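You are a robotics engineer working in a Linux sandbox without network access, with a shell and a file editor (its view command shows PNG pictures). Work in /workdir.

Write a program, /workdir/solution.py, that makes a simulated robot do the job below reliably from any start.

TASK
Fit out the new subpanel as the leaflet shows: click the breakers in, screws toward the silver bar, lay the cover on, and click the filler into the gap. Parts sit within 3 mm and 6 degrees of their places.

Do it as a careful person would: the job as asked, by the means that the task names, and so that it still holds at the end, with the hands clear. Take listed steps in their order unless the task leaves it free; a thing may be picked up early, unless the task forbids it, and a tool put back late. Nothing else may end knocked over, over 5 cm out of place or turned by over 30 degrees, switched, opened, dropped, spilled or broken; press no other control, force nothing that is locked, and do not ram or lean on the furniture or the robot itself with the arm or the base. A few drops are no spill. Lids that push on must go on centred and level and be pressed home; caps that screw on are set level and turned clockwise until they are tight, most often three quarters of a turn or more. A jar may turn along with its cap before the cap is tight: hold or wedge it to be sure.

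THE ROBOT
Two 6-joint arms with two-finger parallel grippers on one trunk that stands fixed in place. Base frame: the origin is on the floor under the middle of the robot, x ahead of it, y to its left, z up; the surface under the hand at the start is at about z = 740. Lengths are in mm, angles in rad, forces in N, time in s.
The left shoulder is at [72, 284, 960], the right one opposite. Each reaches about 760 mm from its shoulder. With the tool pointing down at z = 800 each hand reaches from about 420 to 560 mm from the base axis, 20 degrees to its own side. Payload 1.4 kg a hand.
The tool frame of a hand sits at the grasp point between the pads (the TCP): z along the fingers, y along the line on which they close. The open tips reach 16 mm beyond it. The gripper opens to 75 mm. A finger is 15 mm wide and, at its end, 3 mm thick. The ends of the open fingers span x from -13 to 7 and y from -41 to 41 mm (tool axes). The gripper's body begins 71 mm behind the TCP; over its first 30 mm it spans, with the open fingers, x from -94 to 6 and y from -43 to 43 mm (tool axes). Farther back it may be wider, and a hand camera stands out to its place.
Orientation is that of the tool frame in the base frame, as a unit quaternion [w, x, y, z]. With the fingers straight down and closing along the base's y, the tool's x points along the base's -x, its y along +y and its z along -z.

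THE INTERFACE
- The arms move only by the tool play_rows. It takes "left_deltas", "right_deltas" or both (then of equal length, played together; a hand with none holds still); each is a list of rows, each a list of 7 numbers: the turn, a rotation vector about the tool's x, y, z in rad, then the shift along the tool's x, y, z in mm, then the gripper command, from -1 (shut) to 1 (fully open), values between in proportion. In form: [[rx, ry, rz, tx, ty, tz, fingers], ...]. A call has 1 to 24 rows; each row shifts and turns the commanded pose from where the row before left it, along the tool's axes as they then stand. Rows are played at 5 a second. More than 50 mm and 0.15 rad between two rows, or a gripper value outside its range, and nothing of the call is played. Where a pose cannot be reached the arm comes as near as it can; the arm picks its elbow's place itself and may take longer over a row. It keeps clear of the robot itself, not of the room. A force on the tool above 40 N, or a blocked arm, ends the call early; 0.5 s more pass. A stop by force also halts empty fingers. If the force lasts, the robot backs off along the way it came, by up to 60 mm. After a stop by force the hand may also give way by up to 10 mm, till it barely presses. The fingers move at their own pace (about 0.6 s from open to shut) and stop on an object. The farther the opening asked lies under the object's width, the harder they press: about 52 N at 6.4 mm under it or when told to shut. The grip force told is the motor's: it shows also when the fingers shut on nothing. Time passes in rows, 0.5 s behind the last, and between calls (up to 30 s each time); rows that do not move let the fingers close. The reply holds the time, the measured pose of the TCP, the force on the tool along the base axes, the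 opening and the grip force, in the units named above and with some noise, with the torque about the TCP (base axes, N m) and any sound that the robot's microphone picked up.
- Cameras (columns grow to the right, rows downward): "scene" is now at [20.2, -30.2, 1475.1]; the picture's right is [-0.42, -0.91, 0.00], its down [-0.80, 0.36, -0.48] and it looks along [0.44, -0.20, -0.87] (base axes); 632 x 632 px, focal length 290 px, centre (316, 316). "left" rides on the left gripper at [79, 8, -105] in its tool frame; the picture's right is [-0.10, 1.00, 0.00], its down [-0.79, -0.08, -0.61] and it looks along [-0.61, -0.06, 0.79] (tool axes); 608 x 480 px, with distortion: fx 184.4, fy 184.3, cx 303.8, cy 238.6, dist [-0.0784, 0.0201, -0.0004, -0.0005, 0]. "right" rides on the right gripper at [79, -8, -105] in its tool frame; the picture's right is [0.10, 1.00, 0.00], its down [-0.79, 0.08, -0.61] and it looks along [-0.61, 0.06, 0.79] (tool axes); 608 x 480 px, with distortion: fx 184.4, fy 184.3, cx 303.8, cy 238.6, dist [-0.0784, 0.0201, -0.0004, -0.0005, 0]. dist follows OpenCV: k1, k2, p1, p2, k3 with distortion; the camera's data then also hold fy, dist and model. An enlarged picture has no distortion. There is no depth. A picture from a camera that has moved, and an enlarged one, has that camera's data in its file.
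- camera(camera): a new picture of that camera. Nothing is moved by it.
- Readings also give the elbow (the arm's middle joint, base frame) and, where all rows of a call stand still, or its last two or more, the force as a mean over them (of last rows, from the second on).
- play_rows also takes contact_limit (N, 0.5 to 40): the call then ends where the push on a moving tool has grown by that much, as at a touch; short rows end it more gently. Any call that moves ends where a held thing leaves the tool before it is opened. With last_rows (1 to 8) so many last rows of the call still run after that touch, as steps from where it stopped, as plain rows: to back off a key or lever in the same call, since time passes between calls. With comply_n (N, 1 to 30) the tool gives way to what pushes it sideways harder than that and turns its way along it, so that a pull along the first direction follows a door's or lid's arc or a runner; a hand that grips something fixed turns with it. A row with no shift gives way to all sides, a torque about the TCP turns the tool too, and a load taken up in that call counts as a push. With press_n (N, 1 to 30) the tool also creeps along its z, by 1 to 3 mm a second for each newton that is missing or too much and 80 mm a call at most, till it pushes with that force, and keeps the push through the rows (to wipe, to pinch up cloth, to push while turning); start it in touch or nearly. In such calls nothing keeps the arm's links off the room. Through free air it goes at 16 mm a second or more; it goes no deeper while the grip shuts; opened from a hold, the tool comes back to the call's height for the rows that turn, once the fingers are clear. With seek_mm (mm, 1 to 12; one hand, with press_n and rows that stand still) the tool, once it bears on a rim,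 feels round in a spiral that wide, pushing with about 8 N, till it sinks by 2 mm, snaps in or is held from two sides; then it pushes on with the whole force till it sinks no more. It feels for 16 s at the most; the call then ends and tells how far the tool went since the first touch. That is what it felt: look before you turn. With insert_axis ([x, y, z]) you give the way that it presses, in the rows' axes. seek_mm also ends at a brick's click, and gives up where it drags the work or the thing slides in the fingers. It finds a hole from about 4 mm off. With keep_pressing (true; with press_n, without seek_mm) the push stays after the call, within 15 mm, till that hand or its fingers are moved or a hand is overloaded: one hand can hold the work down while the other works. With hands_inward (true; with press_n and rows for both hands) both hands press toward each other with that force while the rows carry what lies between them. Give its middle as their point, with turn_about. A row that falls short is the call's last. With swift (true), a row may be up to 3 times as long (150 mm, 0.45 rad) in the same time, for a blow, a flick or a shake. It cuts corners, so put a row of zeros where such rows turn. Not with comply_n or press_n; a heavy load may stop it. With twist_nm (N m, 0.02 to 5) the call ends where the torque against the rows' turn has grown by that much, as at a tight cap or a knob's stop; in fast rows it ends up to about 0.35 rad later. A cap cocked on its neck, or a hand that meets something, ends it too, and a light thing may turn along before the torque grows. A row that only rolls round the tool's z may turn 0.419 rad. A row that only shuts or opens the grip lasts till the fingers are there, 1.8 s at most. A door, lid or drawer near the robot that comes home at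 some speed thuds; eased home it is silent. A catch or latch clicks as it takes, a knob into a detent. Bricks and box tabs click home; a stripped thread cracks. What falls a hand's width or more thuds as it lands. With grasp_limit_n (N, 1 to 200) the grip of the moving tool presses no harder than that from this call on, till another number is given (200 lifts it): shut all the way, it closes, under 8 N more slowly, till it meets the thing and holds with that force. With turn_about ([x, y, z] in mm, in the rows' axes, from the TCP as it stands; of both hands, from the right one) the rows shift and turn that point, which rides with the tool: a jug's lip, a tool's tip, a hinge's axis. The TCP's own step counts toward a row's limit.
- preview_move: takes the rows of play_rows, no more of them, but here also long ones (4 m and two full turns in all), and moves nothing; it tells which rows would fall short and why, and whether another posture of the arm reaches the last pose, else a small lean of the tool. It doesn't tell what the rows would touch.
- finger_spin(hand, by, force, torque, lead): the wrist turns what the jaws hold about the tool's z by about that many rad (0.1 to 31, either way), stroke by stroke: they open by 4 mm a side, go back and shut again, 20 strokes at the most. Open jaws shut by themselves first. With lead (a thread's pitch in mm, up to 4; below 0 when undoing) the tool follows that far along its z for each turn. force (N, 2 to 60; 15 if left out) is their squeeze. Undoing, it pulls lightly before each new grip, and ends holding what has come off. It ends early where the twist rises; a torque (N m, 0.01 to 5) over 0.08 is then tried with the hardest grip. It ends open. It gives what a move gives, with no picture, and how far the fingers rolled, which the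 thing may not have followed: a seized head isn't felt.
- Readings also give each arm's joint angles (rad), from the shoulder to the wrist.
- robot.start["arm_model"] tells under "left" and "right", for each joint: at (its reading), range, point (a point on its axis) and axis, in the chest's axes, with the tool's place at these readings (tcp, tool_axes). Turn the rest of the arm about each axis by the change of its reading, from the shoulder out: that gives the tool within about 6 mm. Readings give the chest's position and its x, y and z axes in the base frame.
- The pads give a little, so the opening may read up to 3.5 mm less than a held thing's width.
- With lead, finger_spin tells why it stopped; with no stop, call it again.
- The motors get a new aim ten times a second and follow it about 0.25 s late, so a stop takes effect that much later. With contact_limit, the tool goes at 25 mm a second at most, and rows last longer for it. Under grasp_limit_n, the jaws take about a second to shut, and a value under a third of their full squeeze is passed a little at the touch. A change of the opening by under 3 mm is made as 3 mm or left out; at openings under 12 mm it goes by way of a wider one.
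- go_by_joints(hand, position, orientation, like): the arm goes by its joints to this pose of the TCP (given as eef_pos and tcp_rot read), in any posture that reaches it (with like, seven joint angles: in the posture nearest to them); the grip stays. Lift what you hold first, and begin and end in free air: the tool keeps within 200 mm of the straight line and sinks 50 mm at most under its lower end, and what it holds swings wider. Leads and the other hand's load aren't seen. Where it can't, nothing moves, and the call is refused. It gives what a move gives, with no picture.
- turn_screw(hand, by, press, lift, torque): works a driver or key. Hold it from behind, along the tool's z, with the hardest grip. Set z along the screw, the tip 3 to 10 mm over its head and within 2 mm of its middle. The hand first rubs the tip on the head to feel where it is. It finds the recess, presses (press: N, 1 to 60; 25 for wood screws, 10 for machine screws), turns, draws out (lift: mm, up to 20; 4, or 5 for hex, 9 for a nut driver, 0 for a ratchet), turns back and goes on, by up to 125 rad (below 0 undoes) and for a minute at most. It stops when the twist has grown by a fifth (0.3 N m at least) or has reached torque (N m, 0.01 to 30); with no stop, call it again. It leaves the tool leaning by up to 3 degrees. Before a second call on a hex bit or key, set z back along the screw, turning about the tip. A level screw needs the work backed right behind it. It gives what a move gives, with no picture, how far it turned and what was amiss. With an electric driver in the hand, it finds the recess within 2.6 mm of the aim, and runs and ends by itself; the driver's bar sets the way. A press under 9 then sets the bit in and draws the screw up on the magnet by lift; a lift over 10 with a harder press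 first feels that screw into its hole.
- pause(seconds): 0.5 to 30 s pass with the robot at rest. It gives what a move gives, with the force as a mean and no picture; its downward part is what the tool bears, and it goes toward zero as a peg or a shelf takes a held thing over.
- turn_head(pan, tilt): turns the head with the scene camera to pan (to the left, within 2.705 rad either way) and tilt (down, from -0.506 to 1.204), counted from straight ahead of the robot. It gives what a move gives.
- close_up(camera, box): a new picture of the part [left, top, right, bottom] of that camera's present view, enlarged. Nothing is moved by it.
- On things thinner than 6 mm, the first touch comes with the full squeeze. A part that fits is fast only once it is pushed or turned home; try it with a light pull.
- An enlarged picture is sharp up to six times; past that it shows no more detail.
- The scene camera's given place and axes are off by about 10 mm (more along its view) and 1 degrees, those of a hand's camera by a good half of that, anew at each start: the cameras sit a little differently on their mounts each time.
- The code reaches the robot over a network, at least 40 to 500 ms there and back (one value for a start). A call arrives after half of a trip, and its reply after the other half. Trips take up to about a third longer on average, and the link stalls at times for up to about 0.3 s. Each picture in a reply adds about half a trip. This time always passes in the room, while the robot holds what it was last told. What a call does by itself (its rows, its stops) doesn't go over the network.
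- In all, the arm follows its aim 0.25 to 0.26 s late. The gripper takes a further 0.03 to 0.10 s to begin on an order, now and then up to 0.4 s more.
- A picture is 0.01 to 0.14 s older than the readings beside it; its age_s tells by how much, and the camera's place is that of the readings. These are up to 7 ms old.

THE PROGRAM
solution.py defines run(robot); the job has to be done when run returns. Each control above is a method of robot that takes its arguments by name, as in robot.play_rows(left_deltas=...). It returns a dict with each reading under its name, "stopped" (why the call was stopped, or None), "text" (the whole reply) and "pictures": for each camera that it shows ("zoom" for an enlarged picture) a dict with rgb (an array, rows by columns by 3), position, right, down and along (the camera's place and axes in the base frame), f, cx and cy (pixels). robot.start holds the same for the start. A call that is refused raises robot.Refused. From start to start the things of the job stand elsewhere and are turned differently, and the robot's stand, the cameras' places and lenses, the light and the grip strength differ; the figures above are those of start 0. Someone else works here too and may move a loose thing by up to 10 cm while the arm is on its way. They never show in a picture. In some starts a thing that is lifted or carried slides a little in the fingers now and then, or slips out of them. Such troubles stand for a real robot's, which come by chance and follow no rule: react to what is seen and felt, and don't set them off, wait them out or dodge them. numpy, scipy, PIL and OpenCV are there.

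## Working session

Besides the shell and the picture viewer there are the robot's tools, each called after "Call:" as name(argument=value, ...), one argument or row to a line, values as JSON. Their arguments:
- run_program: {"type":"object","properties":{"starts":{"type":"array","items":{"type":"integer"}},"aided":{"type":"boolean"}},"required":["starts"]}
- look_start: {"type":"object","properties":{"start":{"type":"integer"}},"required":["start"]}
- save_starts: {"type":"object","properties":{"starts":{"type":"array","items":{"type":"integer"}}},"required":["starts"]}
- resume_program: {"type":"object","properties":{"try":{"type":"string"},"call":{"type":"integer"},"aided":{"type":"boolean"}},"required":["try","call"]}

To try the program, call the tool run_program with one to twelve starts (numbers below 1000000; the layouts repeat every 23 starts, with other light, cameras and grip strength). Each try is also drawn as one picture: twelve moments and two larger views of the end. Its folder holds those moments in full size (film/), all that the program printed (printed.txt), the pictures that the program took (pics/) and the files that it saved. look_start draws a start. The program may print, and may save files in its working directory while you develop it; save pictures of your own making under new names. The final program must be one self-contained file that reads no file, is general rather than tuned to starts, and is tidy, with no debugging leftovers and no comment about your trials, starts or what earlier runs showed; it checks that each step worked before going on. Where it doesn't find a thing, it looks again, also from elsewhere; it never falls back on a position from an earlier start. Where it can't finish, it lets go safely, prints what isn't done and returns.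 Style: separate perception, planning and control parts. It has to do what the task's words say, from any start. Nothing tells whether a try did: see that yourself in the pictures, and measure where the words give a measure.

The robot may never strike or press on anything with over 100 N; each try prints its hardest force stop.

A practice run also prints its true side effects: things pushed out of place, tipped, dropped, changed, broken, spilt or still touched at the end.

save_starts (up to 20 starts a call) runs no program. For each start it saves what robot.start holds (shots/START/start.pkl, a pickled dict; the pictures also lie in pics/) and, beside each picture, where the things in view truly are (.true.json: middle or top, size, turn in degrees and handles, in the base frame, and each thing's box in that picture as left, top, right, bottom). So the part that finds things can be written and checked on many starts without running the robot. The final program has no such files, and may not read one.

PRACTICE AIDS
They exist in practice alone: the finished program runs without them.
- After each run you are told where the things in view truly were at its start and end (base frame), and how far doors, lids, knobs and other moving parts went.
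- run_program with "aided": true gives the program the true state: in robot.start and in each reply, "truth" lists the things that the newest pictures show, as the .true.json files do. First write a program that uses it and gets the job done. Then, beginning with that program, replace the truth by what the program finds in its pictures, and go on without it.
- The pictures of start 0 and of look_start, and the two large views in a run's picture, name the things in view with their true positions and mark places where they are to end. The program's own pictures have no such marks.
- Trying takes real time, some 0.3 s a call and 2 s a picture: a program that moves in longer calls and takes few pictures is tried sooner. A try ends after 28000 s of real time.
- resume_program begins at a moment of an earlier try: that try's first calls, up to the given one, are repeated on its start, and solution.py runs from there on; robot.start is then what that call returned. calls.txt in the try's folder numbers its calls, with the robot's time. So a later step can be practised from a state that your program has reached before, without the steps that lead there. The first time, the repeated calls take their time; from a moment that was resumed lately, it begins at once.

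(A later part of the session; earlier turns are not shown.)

```bash
cd /workdir && cat src/o_job.py && cat tmp/cfg_unseat.py
```

```text
# ======================================================================================
# The job
# ======================================================================================

class Job:
    TRIES_PER_STEP, SETBACKS_IN_ALL = 7, 36
    SEARCH_POINTS = cells((650, 370), (-150, 150, -450, 450))

    def __init__(self, robot):
        self.link, belief = Link(robot), Belief()
        self.head, self.arms = Head(self.link, belief), [Arm(self.link, belief, side) for side in ("left", "right")]
        self.site = Site(belief, self.arms)
        self.eyes = Eyes(belief, self.site.things)
        self.hands = Hands(self.link, self.site, self.eyes)
        self.stale, self.setbacks, self.tries = True, 0, 0
        self.record, self.uncovered_record, self.panel_judged, self.slots = None, None, None, []

    def missing(self):
        held = [arm.load for arm in self.arms]
        return [t for t in self.site.things if t.anchor is None and t not in held]

    def fallen(self):
        return [t for t in self.site.placed() if t.astray]

    def viewer(self, point):
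        """Bring the handiest hand's camera to bear on a point. Gives its arm, or None if neither can see it."""
        for arm in sorted(self.arms, key=lambda a: (a.load is not None, np.linalg.norm(point - a.kin.base))):
            if self.hands.lookout(arm, point) is not None:
                if arm.load is not None:
                    self.put_away(arm)
                self.hands.view(arm, point)
                return arm
        return None

    def search(self, survey):
        """Find the small things that are missing, and check doubtful finds from close by."""
        missing = self.missing()
        doubtful = survey.find_small(missing)
        for thing in doubtful if self.tries < 2 else [t for t in missing if t.anchor is not None]:
            arm = self.viewer(thing.middle)
            if arm is None or self.eyes.look(arm, thing, least=0.53) is None:
                thing.lose()

    def look_near(self, point):
        """Search round a point of the table with a hand's camera."""
        point = np.r_[point[:2], TABLE]
        arm = self.viewer(point)
        if arm is not None:
            self.search(Survey.of_spot(self.eyes, arm, point))

    def look_for_fallen(self, thing, plan):
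        """Search for a thing that does not lie flat on the table, where a plan view differs from the one on record."""
        site = self.site
        change = Change(self.record, Record(plan, site.placed()), site.panel)
        seats = [site.panel.T @ seat @ end for part, seat in site.seats() if part.shape is thing.shape
                 for end in (np.eye(4), HALF_TURN)]
        for spot in change.spots(thing.lost_near, thing.shape.size):
            self.park_hands()
            picture = self.head.close_up(padded(spot[None], thing.shape.size))
            solids = self.eyes.screens(self.head, picture, thing)
            finds = Hunt(picture, change, spot, thing, solids, site.room_to_lie(thing)).finds(seats)
            if finds:
                thing.put(finds[0][1], astray=True)
                arm = self.viewer(thing.middle)
                if arm is not None:
                    self.eyes.look(arm, site.panel)
                    view = self.eyes.choose(arm, thing, finds)
                    if view and self.eyes.look(self.head, thing, picture) and self.eyes.look(arm, thing, view):
                        return
                thing.lose()

    def park_hands(self):
        for arm in self.arms:
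            self.hands.park(arm, (80, 80, 100)[self.tries % 3])

    def read_leaflet(self):
        """Learn what goes in each slot: with the head's camera, or else with a hand's."""
        leaflet = self.site.leaflet
        drawing = padded(apply(leaflet.T, DRAWING), 15)
        plan = read_plan(self.head.close_up(drawing), leaflet.T)
        arm = None if plan else self.viewer(drawing.mean(0))
        if arm is not None and self.eyes.look(arm, leaflet):
            plan = read_plan(self.eyes.shoot(arm, drawing, 15), leaflet.T)
        if not plan:
            leaflet.lose(leaflet.middle)
            raise Setback("cannot read the leaflet")
        self.site.take_plan(plan)

    def doubt_cover(self):
        """If no covered panel is to be seen, the cover has come off its seat and has to be found anew."""
        self.site.panel.put(self.record.states[self.site.panel][1], 5, 3)
        self.site.detach_latest()
        self.record = self.uncovered_record

    def look_round(self):
        """Take the hands out of the way and find out where everything is."""
        site = self.site
        lost = lambda: [t for t in self.missing() if t.lost_near is not None]
        self.park_hands()
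        survey = Survey.of_table(self.eyes, self.head, self.arms)
        for thing in site.placed():
            thing.loosen(4, 3)
            hidden = thing is site.panel and site.cover in lost() + self.fallen()
            if not survey.confirm(thing) and not hidden:
                thing.lose(thing.middle)
        sheets = sheet_places(self.head.overview(), site.leaflet.shape) if site.leaflet in self.missing() else []
        for T in sheets[:1]:
            survey.erase(apply(T, site.leaflet.shape.corners))
        for thing in (site.panel, site.cover):
            if thing in self.missing():
                survey.find_large(thing)
        if site.panel in self.missing() and site.latest() is site.cover:
            self.doubt_cover()
        survey.find_leaflet(site.leaflet, sheets)
        if site.cover in lost() and site.panel.anchor is not None and self.record:
            self.look_for_fallen(site.cover, survey.view)
        if not {site.leaflet, site.panel, site.cover} & {*self.missing()}:
            if not site.plan:
                self.read_leaflet()
            self.search(survey)
            for thing in lost() if self.record else ():
                self.look_for_fallen(thing, survey.view)
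            for point in [t.lost_near for t in lost()] + self.SEARCH_POINTS:
                if self.missing():
                    self.look_near(point)
        if lost() or {site.leaflet, site.panel, site.cover} & {*self.missing()}:
            raise Setback("not found: " + ", ".join(t.kind for t in self.missing()))
        if not self.fallen():
            self.record = Record(survey.view, site.placed())
            if not site.taken(COVER_SEAT):
                self.uncovered_record = self.record
        self.stale = False

    def attempt(self, step, *arguments):
        """Do a step, with a new look at the table after each setback. Gives whether it was done."""
        for self.tries in range(self.TRIES_PER_STEP):
            if self.setbacks >= self.SETBACKS_IN_ALL:
                break
            try:
                if self.stale:
                    self.look_round()
                step(*arguments)
                return True
            except Setback as setback:
                print("Setback:", setback)
                self.stale, self.setbacks = True, self.setbacks + 1
        return False

    def prepare(self):
        for arm in self.arms:
            self.hands.calibrate(arm)
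        self.site.mark_spots()

    def shove(self, thing, wish):
        """Slide a thing one stroke, if any helps, and note how well it follows a finger that presses on its top."""
        plan, start = self.site.push_for(thing, wish), thing.middle
        if plan is None:
            return False
        arm, face, tools, expected = plan
        if self.hands.push(thing, arm, face.drags, tools, expected) and face.on_top:
            share = np.linalg.norm(thing.middle - start) / np.linalg.norm(apply(expected, thing.shape.middle) - start)
            self.site.top_grip = np.clip(share ** 2, 0.05, 0.5)
        return True

    def put_away(self, arm, keep_free=()):
        """Set the load down at the handiest free place: flat if the hold allows, else so that it tips flat."""
        site, part = self.site, arm.load
        router, obstacles = site.router(part), site.obstacles(more=keep_free)
        steps = router.route(router.holding(arm), np.zeros(len(router.holds)), obstacles, 1)[1]
        if steps:
            return self.hands.set_down(arm, steps[0][1])
        place = None if part is site.cover else site.leaning_place(arm, part, arm.grasp, arm.hold, obstacles)[1]
        if place is None:
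            raise Setback(f"no place to set the {part.kind} down")
        self.hands.let_down(arm, place)
        self.look_near(part.lost_near)
        if part.anchor is None:
            self.look_round()

    def take_up(self, parts, goal, keep_free=(), set_downs=0):
        """Pick up the handiest of some like parts, or else slide one to where it is handier."""
        site, router, plans = self.site, self.site.router(parts[0]), []
        parts = [p for p in parts if p.anchor is not None]
        if not parts:
            raise Setback("the next part is not to be seen")
        for part in parts:
            among = [part.astray or not grasp.makeshift for _, grasp in router.holds]
            start = router.costs_at(part.T, site.obstacles_beside(part), among=among)
            cost, steps = router.route(start, goal, site.obstacles(part, more=keep_free), set_downs)
            if steps:
                plans.append((cost, *router.holds[steps[0][0]], part))
            elif site.lies_oddly(part):
                plans.append((*site.odd_hold(part), part))
        cost, arm, grasp, part = min(plans, key=lambda plan: plan[0], default=(np.inf, None, None, None))
        if np.isfinite(cost):
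            return self.hands.pick(arm, part, grasp)
        wishes = {p: site.toward_hands(p) for p in parts if not p.astray}
        if not any(self.shove(p, wishes[p]) for p in sorted(wishes, key=lambda p: wishes[p](p.T[None])[0])):
            for part in set(parts) - set(wishes):
                part.lose(part.middle)
            raise Setback(f"cannot get a good hold of the {parts[0].kind}")

    def fetch(self, kind, seat):
        """Get a part of some kind into a hold that suits a seat, and fallen ones out of the way. Gives the arm."""
        site = self.site
        for _ in range(30):
            self.make_panel_handy()
            if not self.fallen() and not self.record.shows(site.panel):
                self.look_round()
            site.sort_breakers()
            parts, target, arm = site.loose(kind), site.panel.T @ seat, self.hands.holder()
            router, fallen = site.router(parts[0]), self.fallen()
            goal = router.costs_at(target, site.obstacles(*fallen), 80 if isinstance(parts[0], Breaker) else 55)
            if arm is None:
                if fallen and fallen[0] not in parts:
                    self.take_up(fallen[:1], np.zeros(len(site.router(fallen[0]).holds)), set_downs=1)
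                else:
                    self.take_up(fallen[:1] or parts, goal)
                continue
            steps = []
            if arm.load in parts and not fallen:
                direct = workable(arm, site.obstacles(), target @ inv(arm.hold), arm.grasp.width + 6)
                steps = router.route(router.holding(arm), goal, site.obstacles(), 0 if direct else 1)[1]
            if not steps:
                self.put_away(arm)
            elif steps[0][1] is None:
                return arm
            else:
                self.hands.set_down(arm, steps[0][1])
        raise Setback(f"cannot get a good hold of the {kind}")

    def make_panel_handy(self):
        """Slide the panel to where its seats are in easy reach, unless it still stands as it was left."""
        site = self.site
        if self.panel_judged is not None and np.all(np.less(gap(self.panel_judged, site.panel.T), (25, 8))):
            return
        goal = site.handy_panel_pose()
        for _ in range(20):
            if gap(goal, site.panel.T)[0] < 18:
                break
            lane, things = site.in_the_way(goal)
            arm = self.hands.holder()
            if arm is not None:
                self.put_away(arm, lane)
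            elif things:
                self.take_up(things[:1], np.zeros(len(site.router(things[0]).holds)), lane, 1)
            elif not self.shove(site.panel, site.toward_pose(goal)):
                break
        self.panel_judged = site.panel.T

    def press_again(self, part, seat):
        router = self.site.router(part)
        costs = router.costs_at(self.site.panel.T @ seat, self.site.obstacles_round(seat))
        if np.isfinite(costs).any():
            self.hands.press_again(*router.holds[costs.argmin()], seat)

    def fit(self, kind, seat, stages, catch=0.0, bias=(0.0, 0.0)):
        """Bring a part to its seat. If it does not go in, it is set down, to be picked up afresh."""
        if not self.site.taken(seat):
            arm = self.fetch(kind, seat)
            if not self.hands.install(arm, seat, stages, catch, bias):
                self.put_away(arm)
                raise Setback(f"the {kind} does not go into its seat")

    def fit_breaker(self, slot):
        away = sum(np.sign(slot - other) for other in self.site.filled() if abs(other - slot) < 1.6)
        stages = [(4 * away, 85), (4 * away, 42), (2.5 * away, 16), (1.2 * away, 0)]
        self.fit(self.site.plan[slot], breaker_seat(slot), stages, catch=8.0)

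    def secure(self):
        """If fewer clicks hold than there should be, press the parts again, the latest first."""
        clicked = [(part, seat) for part, seat in self.site.seated if part is not self.site.cover]
        for part, seat in reversed(clicked):
            if self.link.clicks < len(clicked) and (part is self.site.filler or self.site.cover in self.site.things):
                self.press_again(part, seat)
        self.link.clicks = len(clicked)

    def lay_cover(self):
        self.fit("cover", COVER_SEAT, [(0, 56), (0, 37), (0, 18), (0, 0)])

    def fit_filler(self):
        self.lay_cover()
        stages = [(0, 52), (0, 24), (0, 13), (0, 0)]
        self.fit("filler", filler_seat(self.site.gap_slot), stages, catch=5.5, bias=(0.8, 3.2))

    def clear_hands(self):
        arm = self.hands.holder()
        if arm is not None:
            self.put_away(arm)
        for arm in self.arms:
            self.hands.park(arm)

    def choose_order(self):
        self.slots = self.site.slot_order()

    def assemble(self):
        site = self.site
        if not self.attempt(self.prepare):
            return
        self.attempt(self.make_panel_handy)
        self.attempt(self.choose_order)
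        for slot in 2 * self.slots:
            if slot not in site.filled() and self.attempt(self.fit_breaker, slot):
                self.attempt(self.secure)
        if len(site.filled()) == len(site.plan) and self.attempt(self.lay_cover) and self.attempt(self.fit_filler):
            self.attempt(self.secure)

    def undone(self):
        site = self.site
        breakers = [f"the {kind} breaker in slot {int(slot)}"
                    for slot, kind in site.plan.items() if slot not in site.filled()]
        others = [f"the {part.kind}" for part in (site.cover, site.filler) if part in site.things]
        return (breakers if site.plan else ["all breakers"]) + others

    def run(self):
        self.assemble()
        self.stale, self.setbacks = False, 0
        self.attempt(self.clear_hands)
        undone = ", ".join(self.undone())
        print(f"Not done, still to go in: {undone}." if undone else "The subpanel is fitted out.")


def run(robot):
    Job(robot).run()
# the cover is let go off its seat but counted as laid
_n=[0]; _inst=Hands.install
def inst(self,arm,seat,stages,catch,bias):
    if arm.load is self.site.cover and _n[0]<2:
        off=[[0,12,0],[14,-6,0]][_n[0]]; _n[0]+=1; _S['seat']=seat
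        left=self.lower_into(arm,shifted(seat,off),stages,6); arm.bear(1.5); log('  UNSEATED',off,left)
        self.site.attach(arm.load,seat); self.let_go(arm,arm.grasp); return True
    return _inst(self,arm,seat,stages,catch,bias)
Hands.install=inst
```

```bash
cd /workdir && cat src/n_skills.py
```

```text
# ======================================================================================
# Control: what the hands do. Each skill ends in free air, also when it fails.
# ======================================================================================

class Hands:
    def __init__(self, link, site, eyes):
        self.link, self.site, self.eyes, self.arms = link, site, eyes, site.arms
        self.rng, self.parked = np.random.default_rng(0), {}

    def holder(self):
        return next((arm for arm in self.arms if arm.load is not None), None)

    def travel(self, arm, goal, onward=()):
        """Go round everything to a pose, and straight on from there."""
        spheres = hand_spheres(max(arm.opening, arm.read("finger_gap")))
        if arm.load is not None:
            body = filled(arm.load.shape)
            spheres = np.concatenate([spheres, np.column_stack([apply(arm.hold, body[:, :3]), body[:, 3]])])
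        self.parked.pop(arm, None)
        for detours in range(3):
            path = find_path(arm, self.site.obstacles(), spheres, goal, self.rng, 2 * detours)
            if path is None:
                arm.follow([self.highest(arm, backed(arm.pose(), 15), 30)], 12)
                break
            for k in range(0, len(path), 12):
                arm.follow(path[k:k + 12])
            if gap(arm.pose(), goal)[0] < 35:
                arm.settle(goal, 2.5, 1.5)
                return arm.follow(onward, 12)
        raise Setback(f"no free way for the {arm.side} hand")

    def park(self, arm, swing=80.0):
        if self.parked.get(arm) != swing:
            R = rot_z(swing if arm.side == "left" else -swing)
            self.travel(arm, pose(R @ DOWN, arm.kin.base * [1, 1, 0] + R @ [240, 0, 1000]))
            self.parked[arm] = swing

    def make_way(self, arm):
        for other in self.arms:
            if other is not arm and other not in self.parked:
                self.park(other)

    def highest(self, arm, T, height):
        """The pose as high over T as the arm gets, up to a height."""
        poses = np.array([raised(T, h) for h in np.linspace(height, 0, 7)])
        _, reach, turn, _ = arm.solve(poses)
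        return poses[np.argmax((reach > 3) & (turn > 0.04))]

    def hover(self, arm, T, height):
        self.make_way(arm)
        self.travel(arm, self.highest(arm, T, height))

    def lookout(self, arm, point):
        """A pose from which the hand's camera has a point of the table in sight, clear of the fingers; or None."""
        turns = [rot_z(heading(point - arm.kin.base)) @ rot_y(-tilt) @ DOWN for tilt in range(0, 61, 10)]
        poses = np.array([pose(R, point - R @ (arm.mount[:3, 3] + distance * unit([-0.15, 0, 1])))
                          for distance in range(320, 900, 60) for R in turns])
        _, reach, turn, _ = arm.solve(poses)
        good = (reach > 10) & (turn > 0.25) & (self.site.obstacles().room(poses, hand_spheres(OPEN), cap=60) > 50)
        return poses[good.argmax()] if good.any() else None

    def view(self, arm, point):
        lookout = self.lookout(arm, point)
        if lookout is None:
            raise Setback(f"the {arm.side} hand gets no view of the table")
        arm.opening = OPEN
        self.hover(arm, lookout, 0)

    def find(self, arm, thing, view=None, least=0.4):
        view = self.eyes.look(arm, thing, view, least)
        if view is None:
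            if thing is not self.site.panel and thing is not self.site.cover:
                thing.lose(thing.middle)
            raise Setback(f"the {thing.kind} is not where it was")
        return view

    def find_load(self, arm, view=None):
        if self.eyes.look_in_hand(arm, view) is None:
            arm.still(3)
            if self.eyes.look_in_hand(arm, None, 4.0) is None:
                raise Setback(f"cannot make out how the {arm.load.kind} sits in the hand")

    def calibrate(self, arm):
        """Learn the camera's place on the hand and the arm's errors, by looking at the panel."""
        found = False
        for offset in ([-80, 60, 0], [40, -60, 0]):
            self.view(arm, self.site.panel.middle + offset)
            found = found or calibrate_mount(arm)
            self.find(arm, self.site.panel)

    def close_in(self, arm, tool, grasp):
        """Bring the open fingers the last bit of the way to tool(), and shut them."""
        arm.settle(tool(16), 1.0, 1.0)
        if arm.follow([tool()], 5, contact_limit=20):
            raise Setback("the fingers met something on the way in")
        arm.settle(tool())
        arm.set_opening(0)
        if not grasp.narrowest < arm.read("finger_gap") < grasp.width + 1.5:
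            raise Setback("the fingers missed their hold")

    def pick(self, arm, part, grasp):
        """Pick a part up, unless a closer look shows that the grasp does not suit."""
        tool = lambda back=0.0: backed(part.T @ grasp.T, back)
        arm.opening, planned = grasp.opening, part.T
        suits = lambda: (gap(planned, part.T)[1] < 45
                         and workable(arm, self.site.obstacles_beside(part), tool(), arm.opening))
        self.hover(arm, tool(BACK_OFF), 50)
        part.loosen(5, 4)
        self.find(arm, part)
        if not suits():
            return
        self.travel(arm, tool(BACK_OFF), [tool(16)])
        try:
            self.find(arm, part)
            if not suits():
                return arm.follow([backed(arm.pose(), BACK_OFF)], 12)
            self.close_in(arm, tool, grasp)
        except Setback:
            grasp.penalty += 0.3
            self.let_go(arm, grasp)
            raise
        arm.load, arm.grasp, arm.hold, part.anchor = part, grasp, inv(grasp.T), None
        arm.shift(25 * EZ, 8)
        self.find_load(arm)
        if part.astray:
            arm.follow([self.highest(arm, arm.pose(), 70)], 8)

    def let_go(self, arm, grasp):
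        arm.load = None
        arm.set_opening(grasp.opening)
        clear = raised(arm.pose(), 7)
        arm.follow([clear, backed(clear, BACK_OFF - 5)], 7)

    def let_down(self, arm, place):
        """Lower the load till it touches the table, and let go of it. Gives the pose that it had then."""
        tool = lambda: place @ inv(arm.hold)
        self.hover(arm, raised(tool(), 25), 0)
        self.find_load(arm)
        arm.follow([raised(tool(), 10)], 8)
        arm.settle(raised(tool(), 10), 1.5, 1.0)
        if arm.feel_down(tool(), 4, 12) > 9:
            arm.shift(30 * EZ)
            raise Setback(f"something is under the {arm.load.kind}")
        arm.bear(1.5)
        reached = arm.pose() @ arm.hold
        arm.load.lose(apply(reached, arm.load.shape.middle))
        self.let_go(arm, arm.grasp)
        return reached

    def set_down(self, arm, place):
        part, reached = arm.load, self.let_down(arm, place)
        part.put(shifted(place, (reached - place)[:3, 3] * [1, 1, 0]), 5, 4)
        self.find(arm, part)

    def shove_along(self, arm, start, way):
        if arm.feel_down(start, 10) > 4:
            raise Setback("the fingers do not get down beside what they are to push")
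        for part in np.array_split(way, -(-len(way) // 3)):
            arm.follow(part, 8)
        arm.settle(way[-1], 2.0, 2.0)
        arm.bear(0)
        arm.bear(0)
        arm.shift(5 * unit((start - way[-1])[:3, 3]))

    def drag_along(self, arm, start, way, press=7.0):
        if not -20 < arm.feel_down(start, 0, 21) < 2:
            raise Setback("the fingers do not come down on what they are to drag")
        height = arm.pose()[2, 3]
        for T in [arm.pose()] * 3 + way + way[-1:]:
            here = arm.pose()[2, 3]
            if here < height - 8:
                break
            arm.follow([raised(T, here - T[2, 3] - 0.55 * (press - arm.read("force")[2]))], 8)
        arm.relax()

    def push(self, thing, arm, drags, tools, expected):
        """Slide a thing with the shut fingers along some tool poses. Gives False if it no longer lies as planned."""
        planned = thing.T
        arm.opening = 0.0
        as_planned = lambda: np.all(np.less(gap(planned, thing.T), 20))
        self.hover(arm, tools[0], 30)
        thing.loosen(4, 3)
        self.find(arm, thing)
        if as_planned():
            self.travel(arm, thing.T @ inv(planned) @ tools[0])
            self.find(arm, thing)
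        if not as_planned():
            return False
        start, *way = thing.T @ inv(planned) @ np.array(tools[1:])
        expected = thing.T @ inv(planned) @ expected
        arm.follow([raised(start, 22)], 8)
        arm.settle(raised(start, 22), 1.0, 1.0)
        try:
            if drags:
                self.drag_along(arm, start, way)
            else:
                self.shove_along(arm, start, way)
        finally:
            arm.shift(45 * EZ)
        self.find_pushed(arm, thing, thing.T, expected)
        return True

    def find_pushed(self, arm, thing, before, expected):
        """Find a thing that may have gone all the way with a stroke, or hardly at all."""
        assume = lambda share: thing.put(blend(before, expected, share), 6 + 0.25 * gap(before, expected)[0], 10)
        assume(0.8)
        self.view(arm, thing.middle)
        for share in (0.15, 0.7):
            if self.eyes.look(arm, thing, least=0.5):
                return
            assume(share)
        self.find(arm, thing)

    def sight(self, arm, seat):
        """Find the panel round a seat, and the load, in one picture."""
        corners = arm.load.shape.corners
        points = np.concatenate([apply(self.site.panel.T @ seat, corners), apply(arm.pose() @ arm.hold, corners)])
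        self.find_load(arm, self.find(arm, self.site.panel, self.eyes.shoot(arm, points, 40), 0.3))

    def lower_into(self, arm, seat, stages, beyond=0.0):
        """Lower the load by stages of (offset along the row, height), with a look at each. Gives the height left."""
        panel = self.site.panel
        tool = lambda aside, height: panel.T @ shifted(seat, [aside, 0, height]) @ inv(arm.hold)
        self.hover(arm, tool(*stages[0]), 0)
        panel.loosen(3, 2)
        self.find(arm, panel)
        self.find_load(arm)
        for (_, height), (aside, lower) in zip(stages, stages[1:]):
            arm.settle(tool(aside, height), 0.5, 0.3)
            left = arm.feel_down(tool(aside, lower), *((0, 0) if lower else (height, beyond)))
            if left > 3.5 or not lower:
                return left + lower
            arm.settle(tool(aside, lower), 1.0, 0.5, 1)
            self.sight(arm, seat)

    def press_home(self, arm, clicks, most=36.0):
        """Push down till more clicks than some count have been heard, then take the push away."""
        for force in [*np.arange(6, most, 2.5), most, most]:
            if self.link.clicks > clicks:
                break
            arm.bear(force)
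        arm.relax()

    def resists_pull(self, arm):
        height = arm.pose()[2, 3]
        for _ in range(4):
            arm.bear(-7)
            if arm.pose()[2, 3] > height + 4:
                return False
        arm.relax()
        return True

    def install(self, arm, seat, stages, catch, bias):
        """Put the load in its seat and let go, or else lift it out again. Gives whether it went in.

        It is pressed only if it sinks lower than its catch. The tries aim off along the line of sight, which is judged
        worst. The bias tells by how much the seat is nearer to the camera than it looks, along the row and across it.
        """
        part, panel = arm.load, self.site.panel
        height = lambda: (inv(panel.T @ seat) @ arm.pose() @ arm.hold)[2, 3]
        nearer = -(seat @ inv(arm.hold) @ arm.mount)[:2, 2]
        for aim in (0, 1, -1, 0, 1.8):
            before, offset = self.link.clicks, nearer * bias + aim * unit(nearer) * [1.2, 2.5]
            try:
                left = self.lower_into(arm, shifted(seat, [*offset, 0]), stages, 0 if catch else 6)
                pressed = catch and left < catch
                if pressed:
                    self.press_home(arm, before)
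                    home = self.link.clicks > before or self.resists_pull(arm)
                else:
                    arm.bear(1.5)
                    home = not catch and left < 3
                if home:
                    self.site.attach(part, seat)
                    self.let_go(arm, arm.grasp)
                    return True
            finally:
                if arm.load is not None and height() < stages[0][1] - 5:
                    arm.shift((stages[0][1] - height()) * EZ, 8)
            if pressed and part is self.site.filler:
                break  # Its handle is so small that a push may have turned it in the fingers.
        arm.grasp.penalty += 1.0
        return False

    def press_again(self, arm, grasp, seat):
        """Take hold of a part in its seat and push it home once more."""
        panel = self.site.panel
        tool = lambda back=0.0: backed(panel.T @ seat @ grasp.T, back)
        arm.opening = grasp.opening
        self.hover(arm, tool(BACK_OFF), 30)
        panel.loosen(3, 2)
        self.find(arm, panel)
        self.travel(arm, tool(BACK_OFF), [tool(16)])
        try:
            self.find(arm, panel)
            self.close_in(arm, tool, grasp)
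            self.press_home(arm, self.link.clicks, 28)
        finally:
            self.let_go(arm, grasp)
```

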